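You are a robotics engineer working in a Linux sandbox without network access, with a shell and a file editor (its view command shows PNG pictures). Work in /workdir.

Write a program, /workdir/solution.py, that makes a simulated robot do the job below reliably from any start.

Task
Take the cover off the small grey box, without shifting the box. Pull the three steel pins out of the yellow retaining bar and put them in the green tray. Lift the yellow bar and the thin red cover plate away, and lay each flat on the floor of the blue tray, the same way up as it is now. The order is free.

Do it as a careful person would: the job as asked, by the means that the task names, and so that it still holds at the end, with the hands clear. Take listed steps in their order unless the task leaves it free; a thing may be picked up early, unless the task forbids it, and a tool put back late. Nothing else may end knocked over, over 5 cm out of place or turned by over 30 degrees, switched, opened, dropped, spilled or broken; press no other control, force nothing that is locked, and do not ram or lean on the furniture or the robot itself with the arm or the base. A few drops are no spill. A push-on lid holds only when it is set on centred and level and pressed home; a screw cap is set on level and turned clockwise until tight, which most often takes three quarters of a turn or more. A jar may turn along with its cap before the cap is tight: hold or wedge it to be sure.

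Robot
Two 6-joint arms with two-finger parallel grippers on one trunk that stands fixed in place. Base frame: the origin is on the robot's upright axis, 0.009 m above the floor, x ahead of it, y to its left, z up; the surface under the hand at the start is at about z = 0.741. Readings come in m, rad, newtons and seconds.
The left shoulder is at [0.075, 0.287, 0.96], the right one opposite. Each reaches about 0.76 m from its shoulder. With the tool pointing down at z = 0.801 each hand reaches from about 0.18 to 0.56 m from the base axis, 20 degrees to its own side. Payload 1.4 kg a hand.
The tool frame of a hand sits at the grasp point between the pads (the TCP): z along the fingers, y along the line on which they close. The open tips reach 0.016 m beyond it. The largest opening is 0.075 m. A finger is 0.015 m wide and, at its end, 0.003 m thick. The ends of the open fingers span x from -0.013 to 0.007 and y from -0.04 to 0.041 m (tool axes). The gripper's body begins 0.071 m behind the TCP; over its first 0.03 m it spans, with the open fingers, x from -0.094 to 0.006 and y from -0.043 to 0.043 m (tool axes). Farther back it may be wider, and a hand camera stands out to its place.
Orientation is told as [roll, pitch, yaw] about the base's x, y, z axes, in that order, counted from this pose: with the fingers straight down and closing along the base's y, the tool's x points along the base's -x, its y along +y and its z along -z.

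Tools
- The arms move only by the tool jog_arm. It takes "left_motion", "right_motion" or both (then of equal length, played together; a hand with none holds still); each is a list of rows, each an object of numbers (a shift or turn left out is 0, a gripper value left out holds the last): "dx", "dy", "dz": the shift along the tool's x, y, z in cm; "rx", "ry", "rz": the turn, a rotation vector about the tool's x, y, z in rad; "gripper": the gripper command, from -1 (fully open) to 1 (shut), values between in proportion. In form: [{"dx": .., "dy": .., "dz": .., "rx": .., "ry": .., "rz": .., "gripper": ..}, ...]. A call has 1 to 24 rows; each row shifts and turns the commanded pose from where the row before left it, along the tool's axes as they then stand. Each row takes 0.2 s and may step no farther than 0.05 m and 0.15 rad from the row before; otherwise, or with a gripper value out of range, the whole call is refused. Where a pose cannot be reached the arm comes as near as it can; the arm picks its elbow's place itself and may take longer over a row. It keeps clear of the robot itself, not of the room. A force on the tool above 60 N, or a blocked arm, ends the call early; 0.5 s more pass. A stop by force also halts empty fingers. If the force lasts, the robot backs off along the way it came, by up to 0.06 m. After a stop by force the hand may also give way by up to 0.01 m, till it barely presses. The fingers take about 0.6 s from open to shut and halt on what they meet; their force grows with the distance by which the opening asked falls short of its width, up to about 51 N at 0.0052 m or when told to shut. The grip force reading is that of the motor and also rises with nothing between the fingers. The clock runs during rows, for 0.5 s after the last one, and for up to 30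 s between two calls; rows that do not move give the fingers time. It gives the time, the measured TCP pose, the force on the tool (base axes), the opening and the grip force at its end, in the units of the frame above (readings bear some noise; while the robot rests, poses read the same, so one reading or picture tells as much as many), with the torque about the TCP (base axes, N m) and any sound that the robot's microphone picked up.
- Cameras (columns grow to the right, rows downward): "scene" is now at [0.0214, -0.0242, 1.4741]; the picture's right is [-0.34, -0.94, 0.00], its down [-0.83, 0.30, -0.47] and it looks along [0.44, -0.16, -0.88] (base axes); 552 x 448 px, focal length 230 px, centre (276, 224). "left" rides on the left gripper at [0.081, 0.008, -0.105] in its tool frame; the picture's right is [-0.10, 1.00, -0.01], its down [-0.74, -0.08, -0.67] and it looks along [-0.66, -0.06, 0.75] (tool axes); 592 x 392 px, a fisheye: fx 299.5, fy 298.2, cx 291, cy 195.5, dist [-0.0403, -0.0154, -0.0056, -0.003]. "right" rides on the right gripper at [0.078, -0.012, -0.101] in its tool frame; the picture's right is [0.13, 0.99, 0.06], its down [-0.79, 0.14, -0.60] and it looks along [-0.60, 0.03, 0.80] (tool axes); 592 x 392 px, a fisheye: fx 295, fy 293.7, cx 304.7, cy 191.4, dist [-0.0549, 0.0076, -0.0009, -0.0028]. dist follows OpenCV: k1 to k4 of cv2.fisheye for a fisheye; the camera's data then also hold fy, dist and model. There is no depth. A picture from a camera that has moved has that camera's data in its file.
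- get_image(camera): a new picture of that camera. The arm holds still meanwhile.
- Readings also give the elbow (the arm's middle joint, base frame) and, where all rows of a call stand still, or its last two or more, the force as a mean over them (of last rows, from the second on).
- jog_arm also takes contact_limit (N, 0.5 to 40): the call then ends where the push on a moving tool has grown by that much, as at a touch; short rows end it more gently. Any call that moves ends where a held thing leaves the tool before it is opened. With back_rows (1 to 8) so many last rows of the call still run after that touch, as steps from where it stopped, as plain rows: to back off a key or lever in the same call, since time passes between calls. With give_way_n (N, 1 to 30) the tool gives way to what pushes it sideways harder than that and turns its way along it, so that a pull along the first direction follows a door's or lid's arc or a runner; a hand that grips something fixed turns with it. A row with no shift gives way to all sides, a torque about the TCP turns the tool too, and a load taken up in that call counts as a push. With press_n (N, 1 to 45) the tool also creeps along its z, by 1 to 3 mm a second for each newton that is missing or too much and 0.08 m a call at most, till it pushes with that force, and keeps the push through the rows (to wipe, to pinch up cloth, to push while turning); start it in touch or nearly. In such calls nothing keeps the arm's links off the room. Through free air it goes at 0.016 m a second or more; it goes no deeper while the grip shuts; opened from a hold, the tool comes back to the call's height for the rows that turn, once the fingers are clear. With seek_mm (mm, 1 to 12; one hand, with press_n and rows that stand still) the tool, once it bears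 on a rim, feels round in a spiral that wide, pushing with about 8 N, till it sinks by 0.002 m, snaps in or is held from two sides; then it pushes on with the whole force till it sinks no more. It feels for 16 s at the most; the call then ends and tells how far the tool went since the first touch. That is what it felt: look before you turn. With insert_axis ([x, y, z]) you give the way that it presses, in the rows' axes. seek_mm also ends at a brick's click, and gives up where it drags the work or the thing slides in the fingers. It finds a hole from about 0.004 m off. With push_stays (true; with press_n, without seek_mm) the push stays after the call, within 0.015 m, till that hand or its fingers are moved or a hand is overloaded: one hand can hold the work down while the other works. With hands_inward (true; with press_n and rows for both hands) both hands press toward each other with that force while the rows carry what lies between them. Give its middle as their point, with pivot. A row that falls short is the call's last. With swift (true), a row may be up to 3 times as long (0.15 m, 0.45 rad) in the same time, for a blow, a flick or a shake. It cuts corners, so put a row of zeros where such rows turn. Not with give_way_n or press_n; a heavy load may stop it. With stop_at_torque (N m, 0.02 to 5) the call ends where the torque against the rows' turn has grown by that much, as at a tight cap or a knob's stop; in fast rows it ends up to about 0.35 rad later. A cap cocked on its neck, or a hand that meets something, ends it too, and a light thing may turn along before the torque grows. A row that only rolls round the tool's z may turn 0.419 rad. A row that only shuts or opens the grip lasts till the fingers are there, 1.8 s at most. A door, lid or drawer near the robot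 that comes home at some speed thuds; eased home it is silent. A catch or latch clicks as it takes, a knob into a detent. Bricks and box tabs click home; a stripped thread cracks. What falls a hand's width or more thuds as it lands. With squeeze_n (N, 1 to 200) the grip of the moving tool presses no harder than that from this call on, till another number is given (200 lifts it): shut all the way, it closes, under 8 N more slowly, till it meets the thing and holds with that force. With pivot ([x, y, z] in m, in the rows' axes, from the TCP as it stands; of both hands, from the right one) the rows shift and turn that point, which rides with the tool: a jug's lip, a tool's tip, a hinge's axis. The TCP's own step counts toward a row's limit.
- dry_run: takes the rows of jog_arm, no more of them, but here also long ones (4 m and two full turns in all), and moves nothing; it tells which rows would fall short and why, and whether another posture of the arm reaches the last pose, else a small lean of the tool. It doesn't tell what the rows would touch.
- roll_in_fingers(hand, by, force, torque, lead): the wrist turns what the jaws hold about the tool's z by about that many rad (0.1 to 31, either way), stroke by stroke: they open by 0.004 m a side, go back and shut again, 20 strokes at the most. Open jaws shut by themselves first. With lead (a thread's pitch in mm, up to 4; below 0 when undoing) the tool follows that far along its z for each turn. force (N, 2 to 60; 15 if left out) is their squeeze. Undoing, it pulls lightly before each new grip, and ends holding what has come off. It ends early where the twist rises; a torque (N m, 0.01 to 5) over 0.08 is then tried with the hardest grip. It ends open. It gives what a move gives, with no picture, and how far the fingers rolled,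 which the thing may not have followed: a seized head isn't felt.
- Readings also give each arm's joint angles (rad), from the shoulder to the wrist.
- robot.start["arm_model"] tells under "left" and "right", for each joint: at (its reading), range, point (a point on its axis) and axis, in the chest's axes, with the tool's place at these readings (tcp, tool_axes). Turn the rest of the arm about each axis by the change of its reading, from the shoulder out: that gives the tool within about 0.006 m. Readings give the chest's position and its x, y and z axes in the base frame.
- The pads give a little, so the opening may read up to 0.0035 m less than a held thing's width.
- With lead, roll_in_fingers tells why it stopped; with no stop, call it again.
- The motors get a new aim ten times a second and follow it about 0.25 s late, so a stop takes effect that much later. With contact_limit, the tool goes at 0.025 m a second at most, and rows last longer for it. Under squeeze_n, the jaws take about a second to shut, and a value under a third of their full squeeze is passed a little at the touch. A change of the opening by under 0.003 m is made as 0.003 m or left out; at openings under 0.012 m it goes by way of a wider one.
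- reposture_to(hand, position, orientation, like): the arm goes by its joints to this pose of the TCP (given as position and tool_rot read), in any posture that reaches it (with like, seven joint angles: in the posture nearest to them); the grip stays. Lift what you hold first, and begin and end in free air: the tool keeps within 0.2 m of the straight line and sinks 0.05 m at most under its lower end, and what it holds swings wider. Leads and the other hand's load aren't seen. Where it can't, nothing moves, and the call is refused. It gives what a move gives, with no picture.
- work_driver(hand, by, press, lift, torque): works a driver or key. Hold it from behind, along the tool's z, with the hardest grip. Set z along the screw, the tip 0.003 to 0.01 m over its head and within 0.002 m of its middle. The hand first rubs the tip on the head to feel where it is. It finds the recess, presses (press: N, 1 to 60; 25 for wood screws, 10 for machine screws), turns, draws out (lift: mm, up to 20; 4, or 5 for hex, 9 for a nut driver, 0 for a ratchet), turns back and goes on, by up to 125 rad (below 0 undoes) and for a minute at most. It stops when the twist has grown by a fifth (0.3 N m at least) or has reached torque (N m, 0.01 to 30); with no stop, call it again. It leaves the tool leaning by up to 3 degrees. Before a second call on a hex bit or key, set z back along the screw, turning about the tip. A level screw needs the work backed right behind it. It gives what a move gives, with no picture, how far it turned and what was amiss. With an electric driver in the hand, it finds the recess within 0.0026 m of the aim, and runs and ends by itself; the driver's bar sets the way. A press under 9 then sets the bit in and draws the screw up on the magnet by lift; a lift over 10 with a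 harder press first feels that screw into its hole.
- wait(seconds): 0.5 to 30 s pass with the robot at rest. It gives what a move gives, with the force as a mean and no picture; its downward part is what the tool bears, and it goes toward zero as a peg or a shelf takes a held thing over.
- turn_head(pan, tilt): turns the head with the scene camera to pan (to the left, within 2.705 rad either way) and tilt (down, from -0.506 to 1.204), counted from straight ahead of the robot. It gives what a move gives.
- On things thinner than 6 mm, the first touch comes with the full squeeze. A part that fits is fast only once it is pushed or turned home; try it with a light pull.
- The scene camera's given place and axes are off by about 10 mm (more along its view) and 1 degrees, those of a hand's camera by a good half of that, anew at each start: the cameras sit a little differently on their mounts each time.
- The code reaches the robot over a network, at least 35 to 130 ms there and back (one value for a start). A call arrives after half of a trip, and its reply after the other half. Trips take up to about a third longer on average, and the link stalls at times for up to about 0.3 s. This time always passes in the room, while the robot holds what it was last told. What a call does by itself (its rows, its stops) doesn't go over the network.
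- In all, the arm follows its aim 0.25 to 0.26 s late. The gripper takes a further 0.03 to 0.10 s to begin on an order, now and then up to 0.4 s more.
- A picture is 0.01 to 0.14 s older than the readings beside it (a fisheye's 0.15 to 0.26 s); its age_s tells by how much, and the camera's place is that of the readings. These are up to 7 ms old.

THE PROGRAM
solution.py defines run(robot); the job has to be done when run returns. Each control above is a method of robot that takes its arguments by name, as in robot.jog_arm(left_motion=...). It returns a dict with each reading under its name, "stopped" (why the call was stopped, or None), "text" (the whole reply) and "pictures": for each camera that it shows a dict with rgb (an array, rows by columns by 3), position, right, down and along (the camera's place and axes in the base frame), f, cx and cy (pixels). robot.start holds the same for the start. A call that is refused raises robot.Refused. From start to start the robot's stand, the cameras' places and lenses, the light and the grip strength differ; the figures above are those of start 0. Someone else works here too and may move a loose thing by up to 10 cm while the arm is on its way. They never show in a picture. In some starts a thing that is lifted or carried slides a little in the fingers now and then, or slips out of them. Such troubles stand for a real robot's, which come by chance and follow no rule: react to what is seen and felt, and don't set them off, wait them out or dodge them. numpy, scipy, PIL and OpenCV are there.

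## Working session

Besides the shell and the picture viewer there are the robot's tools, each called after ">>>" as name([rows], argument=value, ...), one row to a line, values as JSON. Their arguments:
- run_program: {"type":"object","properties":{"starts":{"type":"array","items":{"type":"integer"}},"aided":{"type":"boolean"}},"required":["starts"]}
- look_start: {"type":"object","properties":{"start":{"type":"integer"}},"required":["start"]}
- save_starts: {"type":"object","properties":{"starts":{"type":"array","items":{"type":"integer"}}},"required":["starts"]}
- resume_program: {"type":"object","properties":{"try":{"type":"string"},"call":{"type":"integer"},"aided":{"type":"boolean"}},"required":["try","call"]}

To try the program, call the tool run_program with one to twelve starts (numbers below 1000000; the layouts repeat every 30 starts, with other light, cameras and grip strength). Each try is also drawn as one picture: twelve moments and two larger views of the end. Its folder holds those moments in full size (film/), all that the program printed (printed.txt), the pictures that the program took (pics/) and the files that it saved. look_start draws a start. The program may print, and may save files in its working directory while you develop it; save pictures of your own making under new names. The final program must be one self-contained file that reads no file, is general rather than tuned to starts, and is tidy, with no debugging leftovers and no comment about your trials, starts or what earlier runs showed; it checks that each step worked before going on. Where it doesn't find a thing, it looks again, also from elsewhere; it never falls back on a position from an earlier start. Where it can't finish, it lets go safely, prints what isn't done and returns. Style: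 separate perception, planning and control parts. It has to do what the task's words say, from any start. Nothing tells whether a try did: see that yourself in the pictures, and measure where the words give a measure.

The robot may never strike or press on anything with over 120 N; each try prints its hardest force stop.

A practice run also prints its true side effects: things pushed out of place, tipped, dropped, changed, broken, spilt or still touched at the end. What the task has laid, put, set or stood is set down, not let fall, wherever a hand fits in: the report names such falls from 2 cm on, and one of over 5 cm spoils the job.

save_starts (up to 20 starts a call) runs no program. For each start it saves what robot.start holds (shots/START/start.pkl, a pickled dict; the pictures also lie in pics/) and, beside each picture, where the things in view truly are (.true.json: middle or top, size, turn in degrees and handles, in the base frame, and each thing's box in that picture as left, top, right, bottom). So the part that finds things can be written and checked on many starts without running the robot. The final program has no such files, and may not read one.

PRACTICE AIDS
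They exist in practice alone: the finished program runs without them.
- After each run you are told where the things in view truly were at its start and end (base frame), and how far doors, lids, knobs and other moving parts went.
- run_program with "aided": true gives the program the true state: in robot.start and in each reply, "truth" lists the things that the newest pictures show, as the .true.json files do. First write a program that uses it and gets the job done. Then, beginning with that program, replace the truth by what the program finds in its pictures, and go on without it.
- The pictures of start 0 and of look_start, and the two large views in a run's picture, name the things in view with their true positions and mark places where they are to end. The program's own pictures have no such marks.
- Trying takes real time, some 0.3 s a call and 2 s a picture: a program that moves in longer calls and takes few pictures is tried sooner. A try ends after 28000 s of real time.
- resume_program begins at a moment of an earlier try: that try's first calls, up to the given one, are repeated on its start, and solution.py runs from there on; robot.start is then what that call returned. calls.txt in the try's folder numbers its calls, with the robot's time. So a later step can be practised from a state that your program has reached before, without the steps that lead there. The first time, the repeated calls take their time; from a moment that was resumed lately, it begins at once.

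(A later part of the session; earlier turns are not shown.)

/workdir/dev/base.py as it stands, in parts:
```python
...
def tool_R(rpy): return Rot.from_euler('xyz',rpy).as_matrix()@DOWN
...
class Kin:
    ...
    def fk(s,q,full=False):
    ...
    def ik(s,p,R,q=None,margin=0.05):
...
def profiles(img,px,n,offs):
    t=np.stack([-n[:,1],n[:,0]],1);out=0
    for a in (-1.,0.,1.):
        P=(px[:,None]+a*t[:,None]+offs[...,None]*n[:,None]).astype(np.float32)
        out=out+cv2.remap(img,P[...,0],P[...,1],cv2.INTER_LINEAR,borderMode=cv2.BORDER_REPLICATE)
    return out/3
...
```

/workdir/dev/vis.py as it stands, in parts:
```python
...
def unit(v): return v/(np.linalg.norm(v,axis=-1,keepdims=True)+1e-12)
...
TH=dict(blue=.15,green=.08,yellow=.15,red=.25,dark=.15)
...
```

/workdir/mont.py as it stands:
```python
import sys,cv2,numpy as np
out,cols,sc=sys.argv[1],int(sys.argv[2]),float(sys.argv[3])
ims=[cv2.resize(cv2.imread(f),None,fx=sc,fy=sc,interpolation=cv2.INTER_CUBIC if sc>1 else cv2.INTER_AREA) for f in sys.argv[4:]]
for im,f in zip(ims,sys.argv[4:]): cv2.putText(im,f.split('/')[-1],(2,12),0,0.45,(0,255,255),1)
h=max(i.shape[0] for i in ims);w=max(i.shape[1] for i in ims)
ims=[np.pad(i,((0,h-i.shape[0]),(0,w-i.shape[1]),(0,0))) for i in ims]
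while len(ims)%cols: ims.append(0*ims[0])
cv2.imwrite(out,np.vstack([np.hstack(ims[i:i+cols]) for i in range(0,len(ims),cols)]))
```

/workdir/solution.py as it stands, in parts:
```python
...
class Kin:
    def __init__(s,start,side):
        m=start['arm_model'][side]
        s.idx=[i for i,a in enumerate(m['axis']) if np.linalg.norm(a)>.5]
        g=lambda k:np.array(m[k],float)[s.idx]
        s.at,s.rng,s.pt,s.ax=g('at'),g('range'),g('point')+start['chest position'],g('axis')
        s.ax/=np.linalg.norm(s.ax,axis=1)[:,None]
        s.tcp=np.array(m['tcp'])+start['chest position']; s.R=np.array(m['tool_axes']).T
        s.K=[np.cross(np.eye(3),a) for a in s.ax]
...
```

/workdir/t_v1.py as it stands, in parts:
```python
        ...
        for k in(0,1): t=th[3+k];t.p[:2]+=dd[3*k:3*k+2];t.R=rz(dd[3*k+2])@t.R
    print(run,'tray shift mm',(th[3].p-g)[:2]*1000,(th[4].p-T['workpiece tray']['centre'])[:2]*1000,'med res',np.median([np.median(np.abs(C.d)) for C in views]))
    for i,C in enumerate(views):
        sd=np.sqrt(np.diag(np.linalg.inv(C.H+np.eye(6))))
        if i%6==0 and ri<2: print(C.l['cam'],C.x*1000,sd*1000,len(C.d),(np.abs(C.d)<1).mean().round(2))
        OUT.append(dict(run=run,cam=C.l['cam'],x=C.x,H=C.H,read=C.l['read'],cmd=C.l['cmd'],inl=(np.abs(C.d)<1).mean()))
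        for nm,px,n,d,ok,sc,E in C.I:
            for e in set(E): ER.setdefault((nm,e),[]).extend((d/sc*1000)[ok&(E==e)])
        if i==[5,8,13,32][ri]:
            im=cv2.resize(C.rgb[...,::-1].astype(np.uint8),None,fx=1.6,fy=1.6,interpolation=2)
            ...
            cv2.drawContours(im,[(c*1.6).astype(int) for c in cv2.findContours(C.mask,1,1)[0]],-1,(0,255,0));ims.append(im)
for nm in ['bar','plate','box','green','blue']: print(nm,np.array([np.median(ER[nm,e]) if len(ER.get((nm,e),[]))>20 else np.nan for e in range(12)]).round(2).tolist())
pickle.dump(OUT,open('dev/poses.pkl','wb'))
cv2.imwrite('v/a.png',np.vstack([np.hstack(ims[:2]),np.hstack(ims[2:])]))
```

View /workdir/v/a.png

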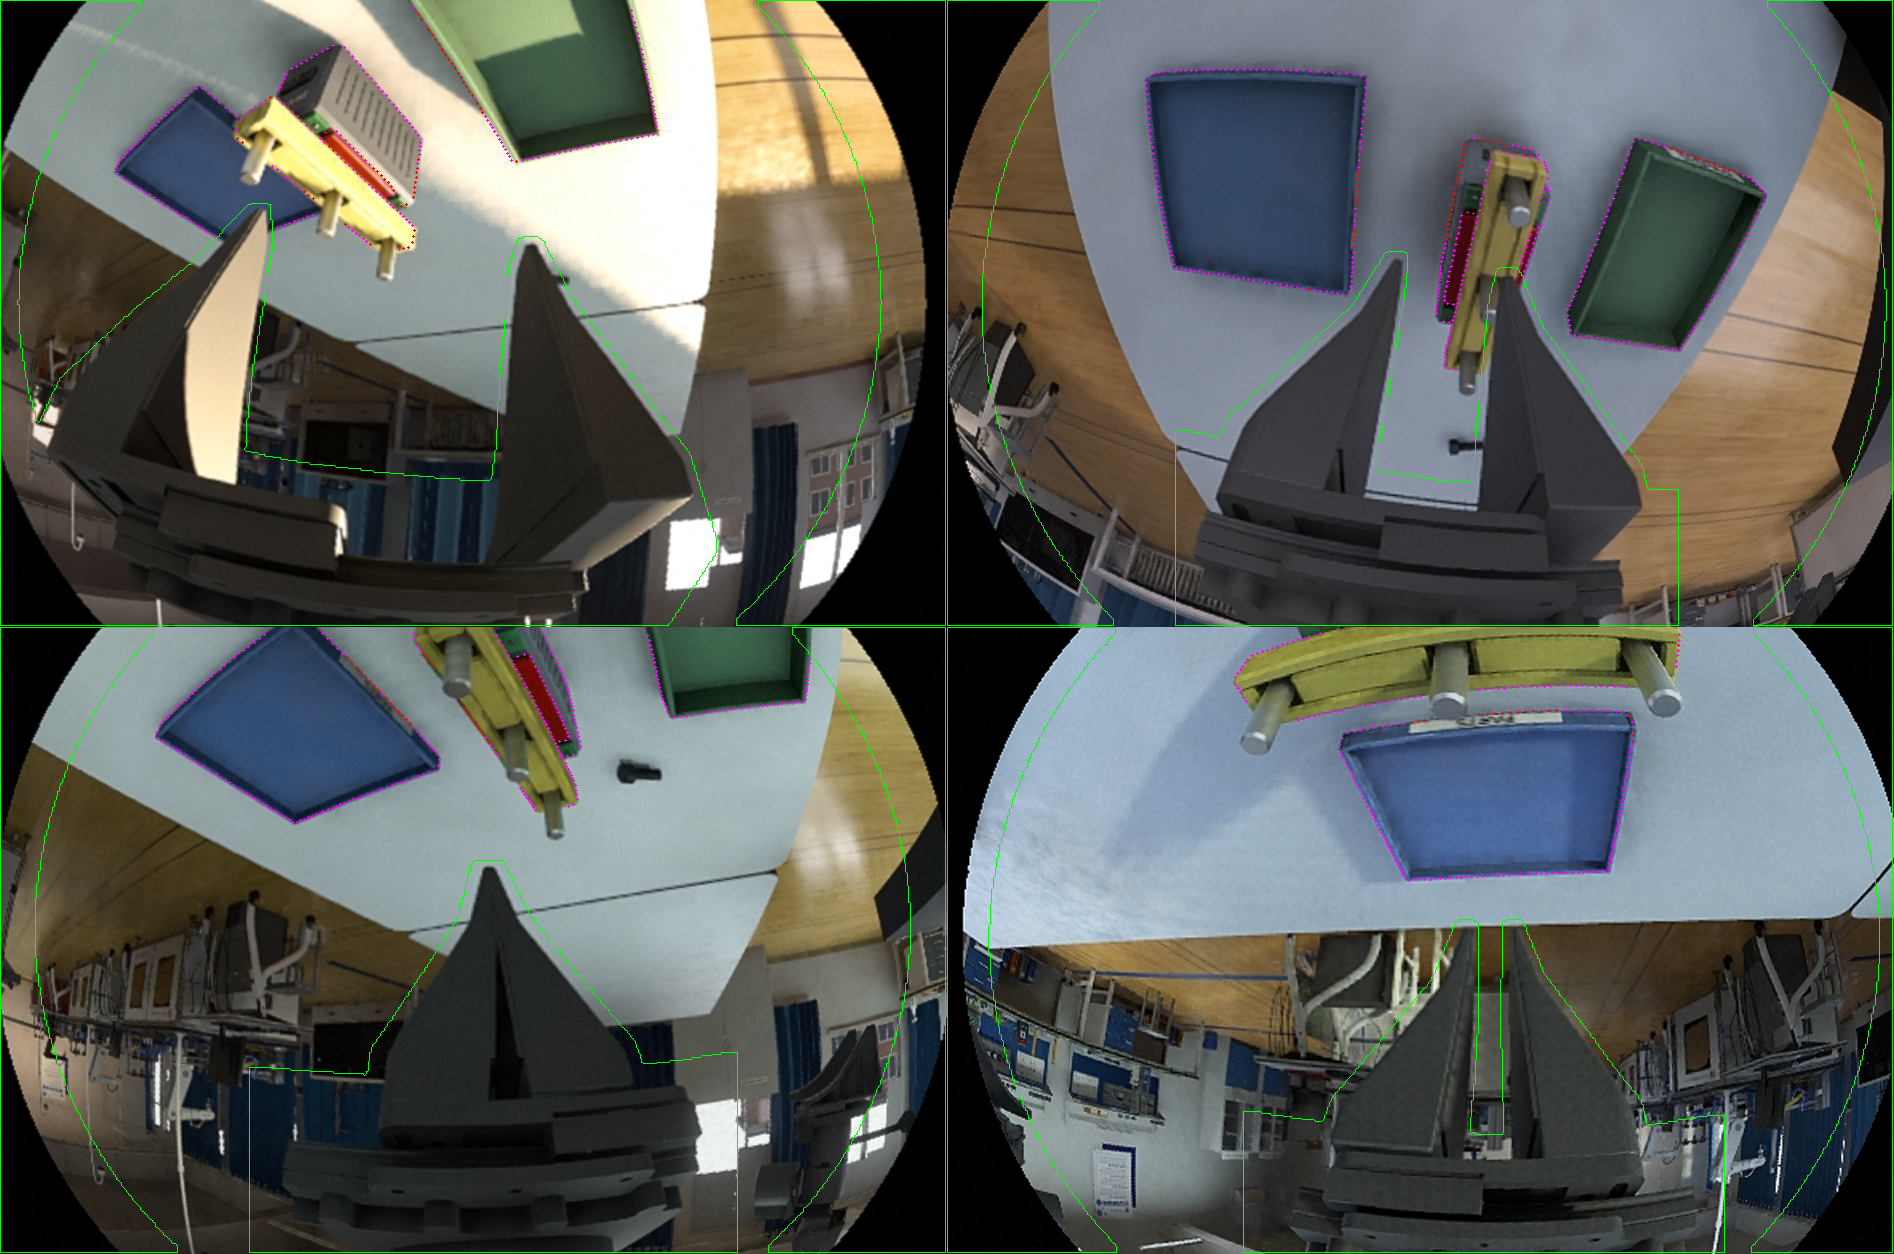

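```bash
cd /workdir; cat > t_v2.py <<'E'
import sys,os; sys.path.insert(0,'dev')
from vis import *
np.set_printoptions(precision=1,suppress=True,linewidth=220)
OUT=pickle.load(open('dev/poses.pkl','rb'))
for run in ['005_start8','006_start0','006_start1','006_start2']:
  st=pickle.load(open(f'shots/{run.split("start")[1]}/start.pkl','rb'))
  for c in ('right',):
    k=Kin(st,c);O=[o for o in OUT if o['run']==run and o['cam']==c and o['inl']>.7 and np.sqrt(np.diag(np.linalg.inv(o['H']+np.eye(6))))[:3].max()<.0005]
    B=[]
    for o in O:
        rd=o['read'];q,_=k.ik(np.array(rd[c+'_position']),tool_R(rd[c+'_tool_rot']),np.array(rd[c+'_joint angles'])[k.idx],0)
        p,R,P,A=k.fk(q,True);J=np.vstack([np.cross(A,p-P).T,A.T]);Z=np.zeros((3,3))
        tool=np.block([[R,Z],[Z,R]]);base=np.block([[np.eye(3),np.cross(np.eye(3),p-P[0]).T],[Z,np.eye(3)]])
        com=[(P[1]+P[2])/2,(P[2]+P[3])/2,P[4],(P[5]+p)/2];m=[1.2,1,.8,.8]
        tau=np.array([sum(np.cross(com[l]-P[j],[0,0,-9.81*m[l]])@A[j] for l in range(max(0,min(j-1,3)),4)) for j in range(6)])
        B.append(dict(joint=J,tool=tool,base=base,shift=base[:,:3],grav=(J*tau)[:,1:5],gain=J*(q-[.5,1,1,1,1.57,0]),tshift=tool[:,:3]))
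    y=np.concatenate([o['x'] for o in O]);W=np.tile([1/.0005]*3+[1/.003]*3,len(O))
    S=dict(joint=[.04]*6,tool=[.003]*3+[.03]*3,base=[.004]*3+[.01]*3,shift=[.004]*3,grav=[.003,.003,.01,.01],gain=[.01]*6,tshift=[.003]*3)
    print(run,c,len(O))
    for keys in [['joint'],['joint','tool'],['joint','tool','shift'],['joint','tool','base','grav'],['joint','tool','base','grav','gain']]:
        A=np.vstack([np.hstack([b[k_] for k_ in keys]) for b in B]);s=np.concatenate([S[k_] for k_ in keys])
        x=np.linalg.solve((A*W[:,None]**2).T@A+np.diag(s**-2.),A.T@(y*W**2));r=(y-A@x).reshape(-1,6)
        print('  ',len(keys),r.std(0)*1000,x*1000 if len(keys) in(2,4) else '')
    print('   joint res',np.std([np.linalg.solve(b['joint'],e) for b,e in zip(B,r)],0)*1000)
E
python3 t_v2.py
```

```text
005_start8 right 26
   1 [1.3 3.9 2.7 6.1 4.2 2.8] 
   2 [1.4 3.6 2.3 6.  4.1 3. ] [ 22.3 -21.1  30.2 -49.7  36.4  30.9   0.8   3.3  -5.9  12.  -11.3   3. ]
   3 [1.  0.9 1.  5.  3.5 2.9] 
   4 [0.9 0.8 0.7 3.3 4.7 3.1] [ 13.2  55.2 -41.3 -75.   44.6  18.8  -0.5   0.9  -2.6   3.5  -1.4   6.5 -18.3  -1.6  13.1  10.  -12.    0.8  -0.7   5.9  -4.7  -9.7]
   5 [0.8 0.8 0.6 3.  4.4 2.7] 
   joint res [ 2.4  5.9 11.   9.8  3.   3.1]
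006_start0 right 29
   1 [1.2 2.  1.5 5.1 3.1 3.4] 
   2 [0.8 1.8 1.4 5.7 3.2 3.2] [-8.2  3.   9.5  5.   5.  -8.9 -2.5 -0.2 -0.9 -6.5  6.  -4.2]
   3 [0.6 0.8 1.1 4.6 2.5 3.3] 
   4 [0.5 0.7 0.8 2.1 2.  2.5] [  0.1  15.3  -3.8  12.2  -9.2   0.1  -1.    0.6   0.7  -1.3  -1.1  -2.4   8.1  -2.5   0.8   3.  -24.9   0.    0.5   2.7   4.4   1. ]
   5 [0.4 0.8 0.7 2.2 1.7 2.2] 
   joint res [1.9 2.5 5.7 5.5 2.  1.7]
006_start1 right 27
   1 [0.9 2.  1.4 2.8 2.5 3.7] 
   2 [0.6 1.6 1.  4.4 2.4 3.6] [-10.    1.2   5.1   8.6 -17.8 -41.1  -2.   -1.3   2.5  -6.6   6.1 -17.2]
   3 [0.6 0.9 0.7 2.6 1.9 3.6] 
   4 [0.5 0.8 0.6 2.3 1.3 3.3] [ -4.7 -12.   13.5  19.4 -30.5 -34.6  -0.6  -0.6   3.4   0.1  -0.8 -16.7   7.8  -1.4  -2.3  -3.7 -11.1  -0.3   0.8  -0.8   8.5   0.9]
   5 [0.5 0.8 0.6 2.2 0.9 2.9] 
   joint res [ 1.8  8.3 17.7 10.3  2.   2.2]
006_start2 right 30
   1 [ 1.9  2.7  2.2 10.7  4.5  4.7] 
   2 [ 1.8  2.3  2.1 10.8  4.4  4.6] [ -4.2  27.9 -18.1  32.   22.6 -21.8  -3.3   0.2  -2.5  -6.4   6.4 -13. ]
   3 [1.6 1.1 1.9 9.3 4.4 4.6] 
   4 [1.5 1.1 1.7 3.3 5.  3.9] [  3.1  52.4  24.3  47.2   8.  -14.6  -1.2   0.3  -2.3   0.    0.1  -9.3  10.7  -0.8  -2.9  14.7 -40.5   0.2   0.2  -5.4  -3.7   1.8]
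   5 [1.3 1.1 1.6 3.2 4.6 3.3] 
   joint res [ 3.1  9.4 22.7 16.2  3.5  3.5]
```

```bash
cd /workdir; head -c 900 runs/006_start0/calls.txt; echo; cat >> dev/vis.py <<'E'
import os
LAM=dict(zip(['yellow','red','dark','green','blue'],map(float,os.environ.get('LAM','1,1,1,1,1').split(','))))
def sharpen2(rgb,px,n,d,lam):
    w=np.arange(-3,3.01,.5)
    for i in range(3):
        c=profiles(rgb,px,n,d[:,None]+w)+5;a=c[:,:3].mean(1);b=c[:,-3:].mean(1)
        m=unit(a+b);v=a-b;v=v-(1-lam)*m*(v*m).sum(1,keepdims=True)
        t=((c[:,3:-3]-b[:,None])*v[:,None]).sum(2)/(((a-b)*v).sum(1)[:,None]+1e-6)
        d=d+np.clip((t.mean(1)-.5)*3.5,-.6,.6)
    return d,0
def find(C,col,px,n,reach):
    o=np.arange(-reach-2,reach+2.01,.5);f=profiles(C.F[col],px,n,o);g=f[:,:-8]-f[:,8:];o=o[4:-4]
    g[profiles(C.mask.astype(np.float32),px,n,o)>0]=0
    i=(np.minimum(g,4*TH[col]+.1*g)*np.exp(-.5*(o/reach)**2)).argmax(1);d,c=sharpen2(C.rgb,px,n,o[i],LAM[col])
    return d,g[np.arange(len(i)),i]>TH[col],o[i]
E
python3 - <<'E'
s=open('/workdir/t_v1.py').read()
s=s.replace("if i%6==0 and ri<2: print","if 0: print")
s=s.replace("for e in set(E): ER.setdefault((nm,e),[]).extend((d/sc*1000)[ok&(E==e)])","for e in set(E):\n                if (ok&(E==e)).sum()>4: ER.setdefault((nm,['lo','hi','lo','hi','lo','lo','hi','hi','v','v','v','v'][e]),[]).append(np.median((d/sc*1000)[ok&(E==e)]))")
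i=s.index("for nm in ['bar'");j=s.index("pickle.dump(OUT")
s=s[:i]+"print(' | '.join(nm+' '+' '.join('%s %.2f~%.2f'%(e,np.median(ER[nm,e]),np.std(ER[nm,e])) for e in ('lo','hi','v') if (nm,e) in ER) for nm in ['bar','plate','box','green','blue']))\n"+s[j:]
s=s.replace("print(run,'tray","0 and print(run,'tray")
open('/workdir/t_v1.py','w').write(s)
E
for l in 1,1,1,1,1 .1,.1,1,.1,.1 0,0,1,0,0; do LAM=$l python3 t_v1.py; python3 t_v2.py | grep "^   5"; done
```

```text
1 2.6 s jog_arm
2 5.0 s jog_arm
3 6.4 s turn_head
4 6.5 s get_image
5 10.5 s jog_arm
6 10.7 s get_image
7 14.7 s jog_arm
8 14.8 s get_image
9 17.3 s jog_arm
10 17.4 s get_image
11 21.0 s jog_arm
12 21.1 s get_image
13 23.4 s jog_arm
14 23.5 s get_image
15 26.4 s jog_arm
16 26.5 s get_image
17 29.5 s jog_arm
18 29.6 s get_image
19 33.7 s jog_arm
20 33.8 s get_image
21 36.7 s jog_arm
22 36.8 s get_image
23 38.6 s jog_arm
24 38.7 s get_image
25 41.0 s jog_arm
26 41.1 s get_image
27 44.3 s jog_arm
28 44.5 s get_image
29 46.9 s jog_arm
30 47.0 s get_image
31 51.1 s jog_arm
32 51.3 s get_image
33 54.5 s jog_arm
34 54.6 s get_image
35 58.1 s jog_arm
36 58.2 s get_image
37 60.6 s jog_arm
38 60.8 s get_image
39 62.8 s jog_arm
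40 62.9 s get_image
41 65.4 s jog_arm
42 65.5 s get_image
43 69.0 s jog_arm
44 69.1 s get_image
45 71.9 s jog_arm
46 72.0 s get_image
47 74.1 s jog_arm
48 74.2 s get_image
4
bar lo -0.01~0.26 hi 0.03~0.62 v 0.24~0.22 | plate lo -0.30~0.95 hi 0.75~0.45 | box lo -0.02~0.58 hi -0.16~0.39 v -0.12~0.94 | green lo -0.03~1.08 hi -0.02~0.34 v 0.13~0.78 | blue lo -0.02~1.11 hi -0.03~0.55
   5 [0.8 0.9 0.5 2.8 4.3 2.9] 
   5 [0.4 0.8 0.8 2.7 1.8 2.1] 
   5 [0.5 0.7 0.7 2.4 1.  3. ] 
   5 [1.4 1.2 1.6 3.6 5.  3.4] 
bar lo 0.04~0.20 hi 0.04~0.56 v 0.12~0.12 | plate lo -0.37~0.82 hi 0.50~0.32 | box lo -0.03~0.52 hi -0.19~0.37 v -0.13~0.87 | green lo -0.04~1.23 hi -0.02~0.26 v 0.16~0.68 | blue lo -0.04~1.64 hi -0.01~0.40
   5 [0.7 0.8 0.5 2.6 3.8 2.8] 
   5 [0.4 0.7 0.7 2.2 1.7 2. ] 
   5 [0.5 0.7 0.6 2.1 1.  2.9] 
   5 [1.3 1.  1.3 3.  4.4 3.1] 
bar lo 0.07~0.24 hi -0.04~0.58 v -0.03~0.15 | plate lo -0.45~0.77 hi 0.15~0.24 | box lo -0.10~0.45 hi -0.39~0.33 v -0.30~0.74 | green lo -0.05~1.32 hi 0.01~0.22 v -0.01~0.23 | blue lo -0.04~1.74 hi 0.02~0.17
   5 [0.6 0.7 0.4 3.  2.6 2.3] 
   5 [0.4 0.7 0.4 1.4 1.8 2. ] 
   5 [0.5 0.8 0.4 1.6 1.3 2.5] 
   5 [1.2 0.9 1.  2.  3.2 3.5] 
```

```bash
cd /workdir; python3 mont.py v/a.png 2 1.3 runs/005_start8/pics/004_scene.png runs/006_start1/pics/004_scene.png
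```

```text
[ WARN:0@0.006] global loadsave.cpp:275 findDecoder imread_('runs/005_start8/pics/004_scene.png'): can't open/read file: check file path/integrity
Traceback (most recent call last):
  File "/workdir/mont.py", line 3, in <module>
    ims=[cv2.resize(cv2.imread(f),None,fx=sc,fy=sc,interpolation=cv2.INTER_CUBIC if sc>1 else cv2.INTER_AREA) for f in sys.argv[4:]]
         ~~~~~~~~~~^^^^^^^^^^^^^^^^^^^^^^^^^^^^^^^^^^^^^^^^^^^^^^^^^^^^^^^^^^^^^^^^^^^^^^^^^^^^^^^^^^^^^^^^^^
cv2.error: OpenCV(4.12.0) /io/opencv/modules/imgproc/src/resize.cpp:4208: error: (-215:Assertion failed) !ssize.empty() in function 'resize'
```

View /workdir/v/a.png

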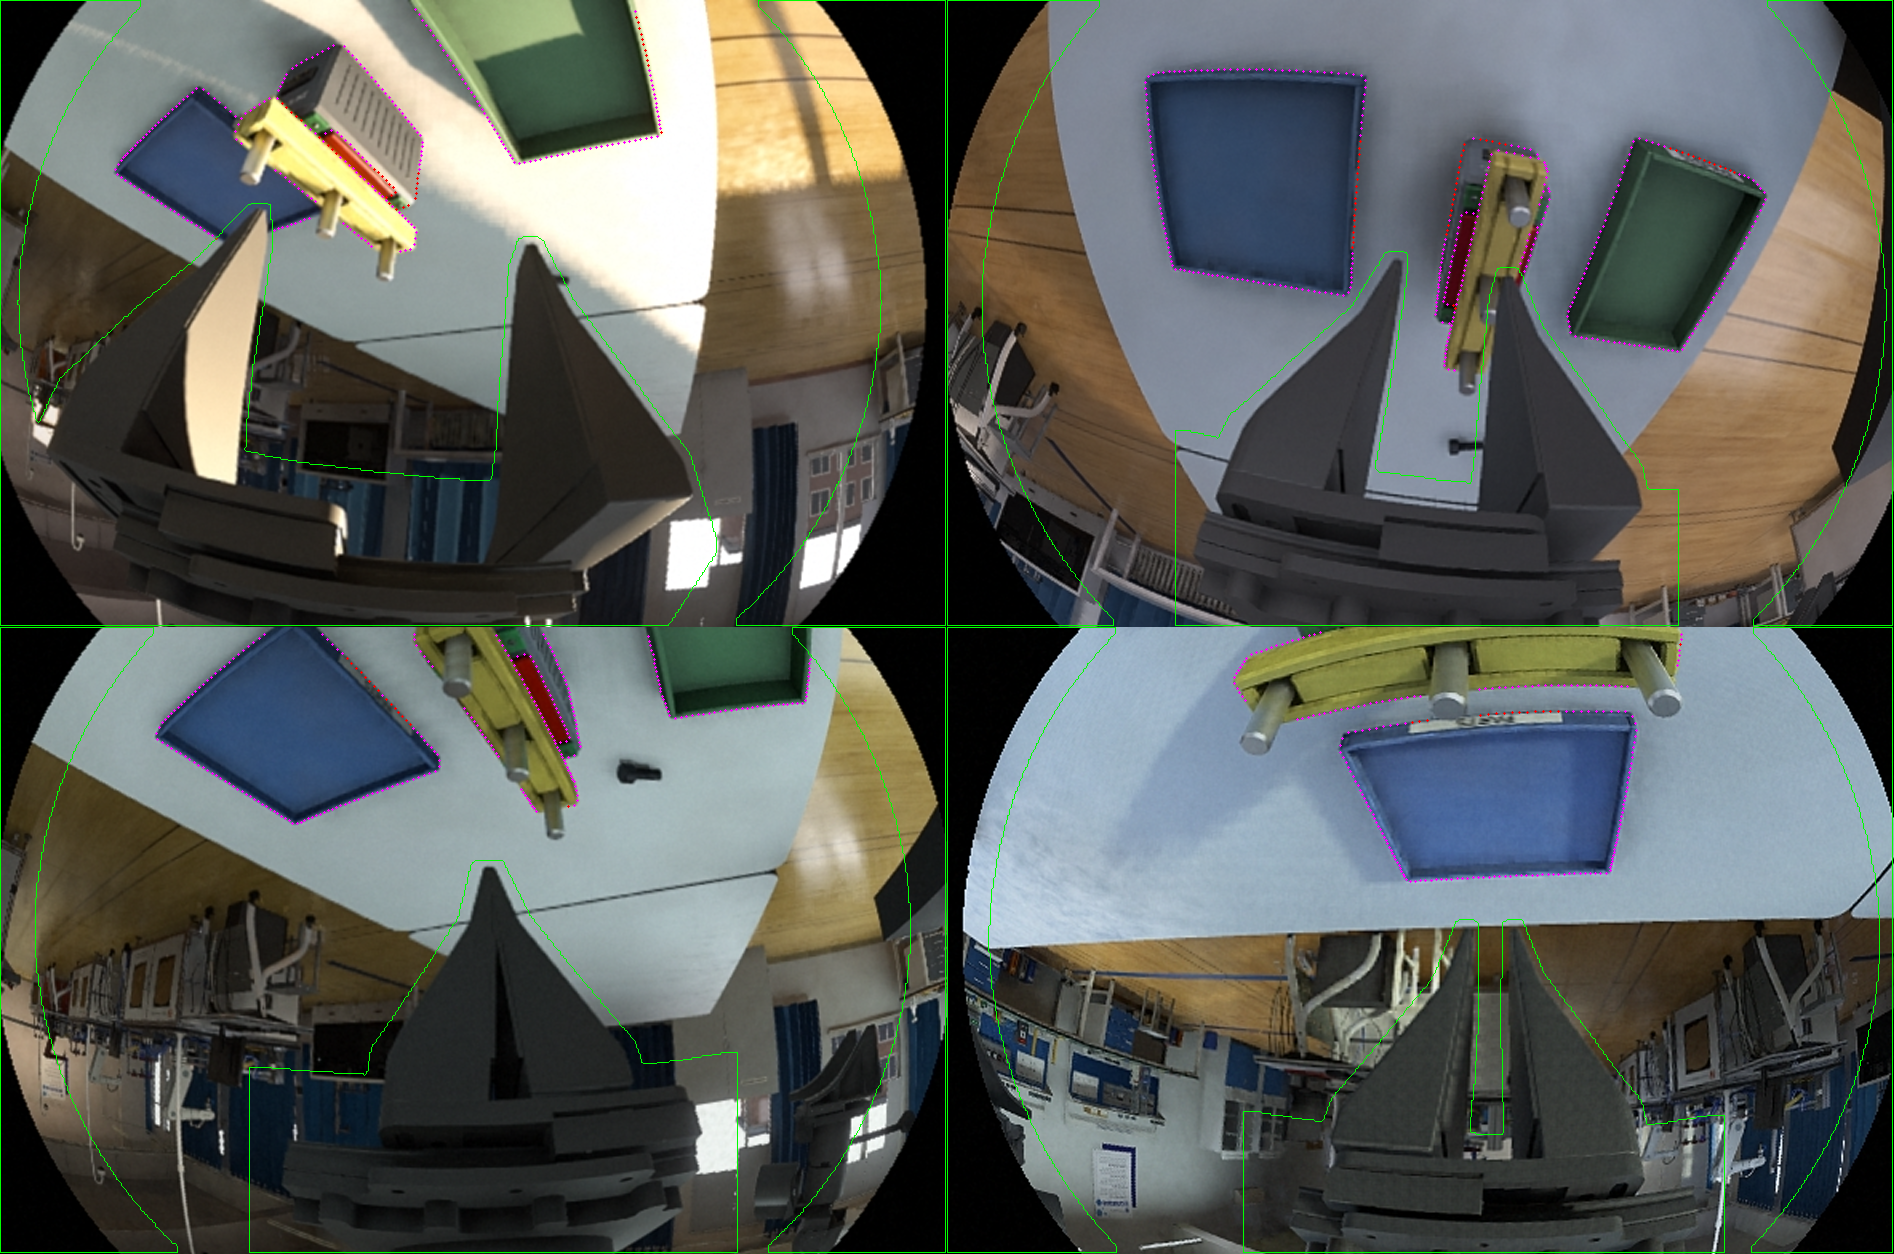

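```bash
mkdir -p /workdir/src && cd /workdir && cat > src/0_geometry.py <<'E'
"""Take the pins, the retaining bar and the cover plate off the grey box.

Perception fits the outlines of the known parts to every picture; one Kalman
filter holds the parts' poses together with the errors of the arms and cameras.
Planning picks grasps, set-down spots and paths that are within reach and clear
of everything.  Control steers the soft joints there.  The job repeats "look,
move the next part, check" until every part is seen where it belongs.

Poses are 4x4 matrices in metres, in the base frame lowered to the table top.
"""
from collections import namedtuple

import cv2
import numpy as np
from scipy.spatial.transform import Rotation

# --------------------------------------------------------------------------
# Geometry
# --------------------------------------------------------------------------

MM = 0.001
DEG = np.pi / 180
X, Y, Z = np.eye(3)
TABLE_GUESS = 0.75 * Z  # the cameras find how far the robot stands off this
TOOL_DOWN = np.diag([-1.0, 1.0, -1.0])


def norm(v):
    return np.linalg.norm(v, axis=-1)


def unit(v):
    return v / (norm(v)[..., None] + 1e-12)


def dot(a, b):
    return (a * b).sum(-1)


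def times(matrix, v):
    return (matrix @ np.asarray(v)[..., None])[..., 0]


def rotation(vector):
    vector = np.asarray(vector, float)
    return Rotation.from_rotvec(vector.reshape(-1, 3)).as_matrix().reshape(vector.shape + (3,))


def turn(axis, angle):
    return rotation(np.asarray(angle)[..., None] * axis)


def angle_about(axis, a, b):
    """The turn about the axis that takes direction a to direction b."""
    return np.arctan2(dot(np.cross(a, b), axis), dot(a, b) - dot(a, axis) * dot(b, axis))


def frame(position=(0, 0, 0), axes=np.eye(3)):
    position = np.asarray(position, float)
    pose = np.zeros(np.broadcast_shapes(position.shape[:-1], axes.shape[:-2]) + (4, 4))
    pose[..., :3, :3], pose[..., :3, 3], pose[..., 3, 3] = axes, position, 1
    return pose


def origin(pose):
    return pose[..., :3, 3]


def axes_of(pose):
    return pose[..., :3, :3]


def yaw_of(pose):
    return np.arctan2(pose[..., 1, 0], pose[..., 0, 0])


def tilt_of(pose):
    return np.arccos(np.clip(pose[..., 2, 2], -1, 1))


def inverse(pose):
    back = axes_of(pose).swapaxes(-1, -2)
    return frame(-times(back, origin(pose)), back)


def apply(pose, points):
    return np.asarray(points) @ axes_of(pose).swapaxes(-1, -2) + origin(pose)[..., None, :]


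def raised(pose, height):
    return frame(origin(pose) + np.asarray(height)[..., None] * Z, axes_of(pose))


def nudged(pose, change):
    """The pose shifted by change[:3] and turned about its own origin by change[3:]."""
    return frame(origin(pose) + change[..., :3], rotation(change[..., 3:]) @ axes_of(pose))


def difference(goal, pose):
    """The nudge that takes the pose to the goal."""
    relative = axes_of(goal) @ axes_of(pose).swapaxes(-1, -2)
    vector = Rotation.from_matrix(relative.reshape(-1, 3, 3)).as_rotvec()
    return np.concatenate([origin(goal) - origin(pose), vector.reshape(relative.shape[:-1])], -1)


def line(start, goal, step, turn_step=0.1):
    """Evenly spaced poses after the start, up to and including the goal."""
    change = difference(goal, start)
    count = int(max(norm(change[:3]) / step, norm(change[3:]) / turn_step)) + 1
    return nudged(start, np.arange(1, count + 1)[:, None] / count * change)


def grid(*values):
    """Every combination of the values, one to a row."""
    return np.stack(np.meshgrid(*values, indexing="ij"), -1).reshape(-1, len(values))


def hand_axes(heading, lean):
    """Tool axes with level jaws and the fingers leaning from straight down toward a heading."""
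    return turn(Z, heading) @ turn(-Y, lean) @ TOOL_DOWN


class Kinematics:
    """One arm: a base yaw, three parallel pitch joints and two wrist axes that cross."""

    def __init__(self, start, side):
        model = start["arm_model"][side]
        used = [i for i, axis in enumerate(model["axis"]) if any(axis)]
        chest = np.array(start["chest position"]) - TABLE_GUESS
        self.home, self.limits, points, axes = (
            np.array(model[key], float)[used] for key in ("at", "range", "point", "axis"))
        self.points, self.axes = points + chest, unit(axes)
        tool_axes = Rotation.from_matrix(np.transpose(model["tool_axes"])).as_matrix()
        self.tool = frame(model["tcp"] + chest, tool_axes)
        self.shoulder = self.points[0]

    def forward(self, q):
        """The tool's pose, a point on each joint's axis, and those axes."""
        carried, points, axes = np.broadcast_to(np.eye(4), q.shape[:-1] + (4, 4)), [], []
        for i, (point, axis) in enumerate(zip(self.points, self.axes)):
            points.append(times(axes_of(carried), point) + origin(carried))
            axes.append(times(axes_of(carried), axis))
            swing = turn(axis, q[..., i] - self.home[i])
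            carried = carried @ frame(point - times(swing, point), swing)
        return carried @ self.tool, np.stack(points, -2), np.stack(axes, -2)

    def jacobian(self, q):
        pose, points, axes = self.forward(q)
        shifts = np.cross(axes, origin(pose)[..., None, :] - points)
        return np.concatenate([shifts, axes], -1).swapaxes(-1, -2)

    def solve(self, pose):
        """Joint angles for the pose; beyond reach they are those of the stretched arm."""
        p, (yaw_axis, pitch_axis, _, _, side_axis, roll_axis) = self.points, self.axes
        crossing = p[5] + roll_axis * dot(p[4] - p[5], roll_axis)
        moved = pose @ inverse(self.tool)
        wrist = times(axes_of(moved), crossing) + origin(moved) - p[0]
        yaw = angle_about(yaw_axis, crossing - p[0], wrist)
        unturn = turn(yaw_axis, -yaw)
        rest = unturn @ axes_of(moved)
        pointing = times(rest, roll_axis)
        side = np.arccos(dot(pitch_axis, roll_axis)) - np.arccos(np.clip(dot(pitch_axis, pointing), -1, 1))
        side = side * np.sign(dot(pitch_axis, np.cross(side_axis, roll_axis)))
        pitch = angle_about(pitch_axis, times(turn(side_axis, side), roll_axis), pointing)
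        roll = angle_about(roll_axis, pitch_axis @ rest, times(turn(side_axis, -side), pitch_axis))

        upper, fore = p[2] - p[1], p[3] - p[2]
        reach = times(unturn, wrist) + p[0] - p[1] - times(turn(pitch_axis, pitch), crossing - p[3])
        cosine = (dot(reach, reach) - upper @ upper - fore @ fore) / (2 * norm(upper) * norm(fore))
        bend = angle_about(pitch_axis, upper, fore)
        elbow = np.sign(bend) * np.arccos(np.clip(cosine, -1, 1)) - bend
        lift = angle_about(pitch_axis, upper + times(turn(pitch_axis, elbow), fore), reach)
        q = self.home + np.stack([yaw, lift, elbow, pitch - lift - elbow, side, roll], -1)
        return (q + np.pi) % (2 * np.pi) - np.pi

    def slack(self, q):
        """The least angle left to a joint limit or to a nearly straight elbow."""
        to_limits = np.minimum(q - self.limits[:, 0], self.limits[:, 1] - q).min(-1)
        return np.minimum(to_limits, (q[..., 2] - 0.3) / 2)


E
cat > dev/e3.py <<'E'
BAND=np.array([3.0,15,9,7.5,7,4.5])*1e-3
class Arm:
    def __init__(s,robot,side):
        s.r=robot;s.side=side;s.k=Kinematics(robot.start,side);s.read(robot.start);s.cmd=s.k.tool.copy();s.lag=np.array([-BAND,BAND]);s.log=[]
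    def read(s,d):
        s.d=d;s.pose=frame(np.array(d[s.side+'_position'])-TABLE_GUESS,Rotation.from_euler('xyz',d[s.side+'_tool_rot']).as_matrix()@TOOL_DOWN);s.q=s.k.solve(s.pose)
    def send(s,poses,**kw):
        rows=[]
        for p in poses:
            c=difference(inverse(s.cmd)@p,np.eye(4))*[100,100,100,1,1,1];rows.append(dict(zip(('dx','dy','dz','rx','ry','rz'),c.tolist())));s.cmd=p
        for i in range(0,len(rows),24): s.read(s.r.jog_arm(**{s.side+'_motion':rows[i:i+24]},**kw))
    def follow(s,Q,hold=2,relax=True):
        q0=s.q;prev=s.q;lag=s.lag.mean(0);dirn=np.zeros(6);C=[]
        for q in Q:
            mv=np.abs(q-prev)>4e-4;dirn=np.where(mv,np.sign(q-prev),dirn);prev=np.where(mv,q,prev)
            lag=np.where(dirn>0,s.lag[1],np.where(dirn<0,s.lag[0],lag));C.append(q+lag)
        C+=[C[-1]]*hold
        if relax: C+=[Q[-1]+s.lag.mean(0)]
        s.send(s.k.forward(np.array(C))[0])
        e=Q[-1]-s.q;s.log.append((q0,Q[-1],lag,s.q,len(Q),hold,relax,s.lag.copy(),np.array(s.d[s.side+'_joint angles'])))
        for k,sg in enumerate((-1,1)): s.lag[k]+=np.where(dirn==sg,.5*np.clip(e,-.008,.008),0)
    def go(s,goal,step=.02,**kw): s.follow(s.k.solve(line(s.pose,goal,step)),**kw)
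    def fine(s,goal,**kw):
        W=np.array([1,1,1,.1,.1,.1]);J=s.k.jacobian(s.q)*W[:,None];e=difference(goal,s.pose)*W;best=None
        for m in grid(*[(0,1)]*6):
            Jm=J*m;dq=np.linalg.solve(Jm.T@Jm+1e-4*np.eye(6),Jm.T@e)
            c=((e-Jm@dq)**2).sum()+((Jm*(.1*BAND+.0003))**2).sum()
            if m.any() and (best is None or c<best[0]): best=c,dq
        s.follow((s.q+best[1])[None],**kw)
def run(robot):
    import pickle
    np.set_printoptions(precision=1,suppress=True,linewidth=200);rng=np.random.default_rng(0)
    L,A=Arm(robot,'left'),Arm(robot,'right');L.go(frame([.25,.38,.23],TOOL_DOWN))
    for i in range(24):
        g=frame(np.array([.5,-.02,.17])+rng.uniform(-1,1,3)*.02,hand_axes(.8,.6));kw=dict(hold=[2,1,0][i%3],relax=i%3<2)
        A.go(raised(g,.025),**kw);A.go(g,.006,**kw);o=[difference(A.pose,g)[:3]*1000]
        for k in range(4): A.fine(g,**kw);o.append(difference(A.pose,g)[:3]*1000)
        p=A.pose;A.read(robot.jog_arm(right_motion=[{'gripper':[.5,-.5][i%2]}]+[{'dx':0}]*4))
        print(i%3,*o,difference(A.pose,g)[3:]*1000,'drift',difference(A.pose,p)[:3]*1000)
    pickle.dump(A.log,open('log.pkl','wb'))
    def centre(tag):
        o=[]
        for sg in(1,-1):
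            q=A.k.solve(A.cmd);A.send(A.k.forward(np.array([q+sg*.02*k for k in(1,2,3,2,1,0,0,0)]))[0]);o.append(difference(A.pose,A.cmd)*1000)
        print(tag,'mean offset',np.mean(o,0))
    centre('before');centre('before')
    p=A.pose;d=robot.reposture_to(hand='right',position=A.d['right_position'],orientation=A.d['right_tool_rot']);t=A.d['time'];A.read(d);A.cmd=p;print('reposture',d['time']-t,difference(A.pose,p)*1000);centre('after reposture')
    g=frame([.4,-.3,.06],hand_axes(0,.3));A.go(raised(g,.1));A.go(g);centre('table')
    A.send(line(A.cmd,raised(g,-.1),.005),contact_limit=8);print(A.d['stopped'],A.d['right_position'],A.d['right_ft_force'],difference(A.pose,A.cmd)*1000)
    A.cmd=A.pose;A.go(g);centre('after stop')
E
cat src/0_geometry.py dev/e3.py > solution.py; python3 - <<'E'
import pickle,runpy,numpy as np
g=runpy.run_path('/workdir/solution.py');d=pickle.load(open('/workdir/shots/0/start.pkl','rb'))
for s in('left','right'):
    k=g['Kinematics'](d,s);q=np.random.default_rng(0).uniform([-1,0,.5,0,.8,-2],[1,1.2,2,1.5,2.3,2],(1000,6));P=k.forward(q)[0];q2=k.solve(P)
    print(np.abs(q2-q).max(0).round(4),np.abs(g['difference'](k.forward(q2)[0],P)).max(0).round(5),k.solve(g['frame']([1,0,0],g['TOOL_DOWN'])).round(2))
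E
```

```text
[0.0001 0.0005 0.0009 0.0004 0.0001 0.0001] [5.e-05 5.e-05 4.e-05 0.e+00 0.e+00 0.e+00] [0.3  1.54 0.24 1.36 1.57 0.3 ]
[0.0002 0.0007 0.0013 0.0006 0.0001 0.0001] [8.e-05 7.e-05 5.e-05 0.e+00 0.e+00 0.e+00] [0.3  1.54 0.24 1.36 1.57 0.3 ]
```

>>> run_program(starts=[1], aided=true)

```text
start 1: the program ran to its end; ended at 267 s after 184 calls; force stops 0; side effects: none; picture: runs/007_start1/film.png
truly, at the start (base frame, m): dowel pin middle [0.515, 0.025, 0.827], turned -93.0 degrees; pass tray top [0.383, -0.024, 0.745], turned -3.0 degrees; dowel pin middle [0.513, -0.031, 0.827], turned -93.0 degrees; dowel pin middle [0.51, -0.087, 0.827], turned -93.0 degrees; dowel pin holder middle [0.513, -0.031, 0.813], turned -93.0 degrees; workpiece tray top [0.672, -0.039, 0.745], turned -93.0 degrees; blank plate middle [0.513, -0.031, 0.803], turned -93.0 degrees; controller module middle [0.513, -0.031, 0.771], turned -3.0 degrees; pass tray middle [0.383, -0.024, 0.754], turned -3.0 degrees; cap screw middle [0.468, 0.123, 0.748], turned -124.0 degrees
truly, at the end (base frame, m): dowel pin middle [0.515, 0.025, 0.827], turned -93.0 degrees; pass tray top [0.383, -0.024, 0.745], turned -3.0 degrees; dowel pin middle [0.513, -0.031, 0.827], turned -93.0 degrees; dowel pin middle [0.51, -0.087, 0.827], turned -93.0 degrees; dowel pin holder middle [0.513, -0.031, 0.813], turned -93.0 degrees; workpiece tray top [0.672, -0.039, 0.745], turned -93.0 degrees; blank plate middle [0.513, -0.031, 0.803], turned -93.0 degrees; controller module middle [0.513, -0.031, 0.771], turned -3.0 degrees; pass tray middle [0.383, -0.024, 0.754], turned -3.0 degrees; workpiece tray middle [0.672, -0.039, 0.748], turned -93.0 degrees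; cap screw middle [0.468, 0.123, 0.748], turned -124.0 degrees
0. ]
2 [ 2.1  1.  -0.4] [ 0.5 -0.8  2.6] [-0.2  0.9  2.9] [-0.  -0.1  0.1] [-1.  -0.5 -0.8] [-0.7  6.4  3.8] drift [0.9 0.9 1. ]
0 [ 0.1  1.  -1.5] [ 0.2  0.7 -0.4] [ 0.2  0.7 -0.5] [-0.8  0.2 -1.3] [1.  0.8 1.2] [-1.6 -3.1  2.7] drift [ 0.  -0.4 -0.2]
1 [-1.3  0.8 -0.1] [-0.   0.3 -0. ] [ 0.1  0.4 -0.1] [-0.1  0.1 -0.3] [-0.2  0.2 -0. ] [2.9 3.  5.8] drift [-0.1  0.3 -0.1]
2 [-1.5 -0.  -3.1] [ 1.3 -1.1  1.2] [0.5 1.4 1.1] [-1.2 -1.   0.1] [ 0.2  0.1 -1. ] [-1.1 -1.2 -0.1] drift [-0.2  0.2  0. ]
0 [-0.5 -0.2  1.3] [-0.1 -0.1 -0.8] [0.5 0.2 1.6] [-0.1 -0.4 -1. ] [-0.9 -0.9 -1. ] [1.1 1.2 2.1] drift [1.  0.7 0.9]
1 [-0.5  0.4  0.6] [0.6 1.  1.1] [-0.2 -1.2 -0.7] [1.3 0.6 0.4] [-0.6  0.  -0.3] [-5.   4.9  1. ] drift [0. 0. 0.]
2 [-1.5  0.9 -0.9] [ 2.7 -0.4  1.9] [1.2 0.6 1. ] [0.8 0.2 0.9] [-0.2 -0.  -0.9] [-5.6  4.3 -1.6] drift [ 0.2 -0.4  0.1]
0 [-0.  -1.5 -2.2] [0.1 0.2 0.6] [ 0.7 -0.3  0.5] [-0.8 -0.5 -0.1] [0.9 0.3 2.2] [ 0.9  3.8 -3.7] drift [-0.1  0.2  0.2]
1 [ 2.2 -0.2 -0.3] [ 0.6 -0.6 -0.6] [ 0.8  0.4 -0.4] [ 0.6  0.4 -0.1] [0.3 0.1 0.5] [-0.  0.  1.] drift [0.5 0.1 1. ]
2 [-1.9  0.6 -0.1] [ 0.3 -0.7  1.7] [0.  0.9 1.6] [ 0.3 -0.3  0.5] [-0.9  0.   0.4] [3.2 0.4 2.7] drift [-0.5  0.4 -0.1]
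0 [ 0.7  0.9 -1.6] [-0.7  0.8 -1.8] [1.5 1.  3.7] [-1.  -0.1 -1.1] [1.7 1.2 1.1] [-2.6  0.2 -2.1] drift [ 0.  -0.1 -0.1]
1 [1.1 0.2 0.7] [-0.6 -0.7  0.1] [0.3 0.4 0.8] [-0.7  1.   0.6] [-0.6  0.7  0.8] [4.3 1.6 3.8] drift [ 0.7  0.5 -0.1]
2 [ 0.7  0.6 -0.5] [1.8 0.3 3.5] [ 0.1  0.4 -1.3] [0.3 0.2 1.1] [ 1.2 -0.   0.5] [ 2.2  3.6 -5.2] drift [-0.7 -0.1 -1.4]
0 [-1.7 -0.5 -1.8] [-0.4 -0.8 -2.1] [-0.2 -1.3 -0.6] [ 0.4 -0.1  0. ] [ 0.5 -1.  -0.4] [3.  1.7 1.3] drift [-0.4  0.5 -0.1]
1 [-0.5 -1.2  0.6] [0.3 0.1 0.2] [0.1 0.5 0.4] [0.3 0.2 0.3] [-0.1 -0.5  0.5] [ 6.9 -4.4  0.1] drift [-0.5  0.6 -0.3]
2 [-1.2  1.3 -0.9] [ 1.9 -1.   3.5] [1.2 0.3 1.9] [-1.  -1.9 -1.5] [1.2 0.9 1.3] [ 2.9 -2.8  3. ] drift [0.  0.2 0.5]
before mean offset [-0.3 -1.3 -2.1 -0.6  1.6  1.5]
before mean offset [ 0.2 -0.  -1.7  0.3  3.2  1.5]
reposture 0.8000000000000114 [ 0.5 -0.3  0.3  1.3 -0.1 -1.4]
after reposture mean offset [-0.7 -0.4 -1.  -1.1  1.7  0.7]
table mean offset [-0.4  0.3  0.2 -0.5  1.2  0.6]
stopped in row 14 (right hand): the force on the tool changed by as much as was asked; the commanded pose now lies on the row's line, as far along as the tool got [0.4015, -0.3001, 0.7596] [1.1, 0.1, 0.5] [ 1.5 -0.1 49.6  4.8 -2.  -1.5]
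after stop mean offset [-3.8 -1.5 -2.  -6.3  7.9  0.9]
```

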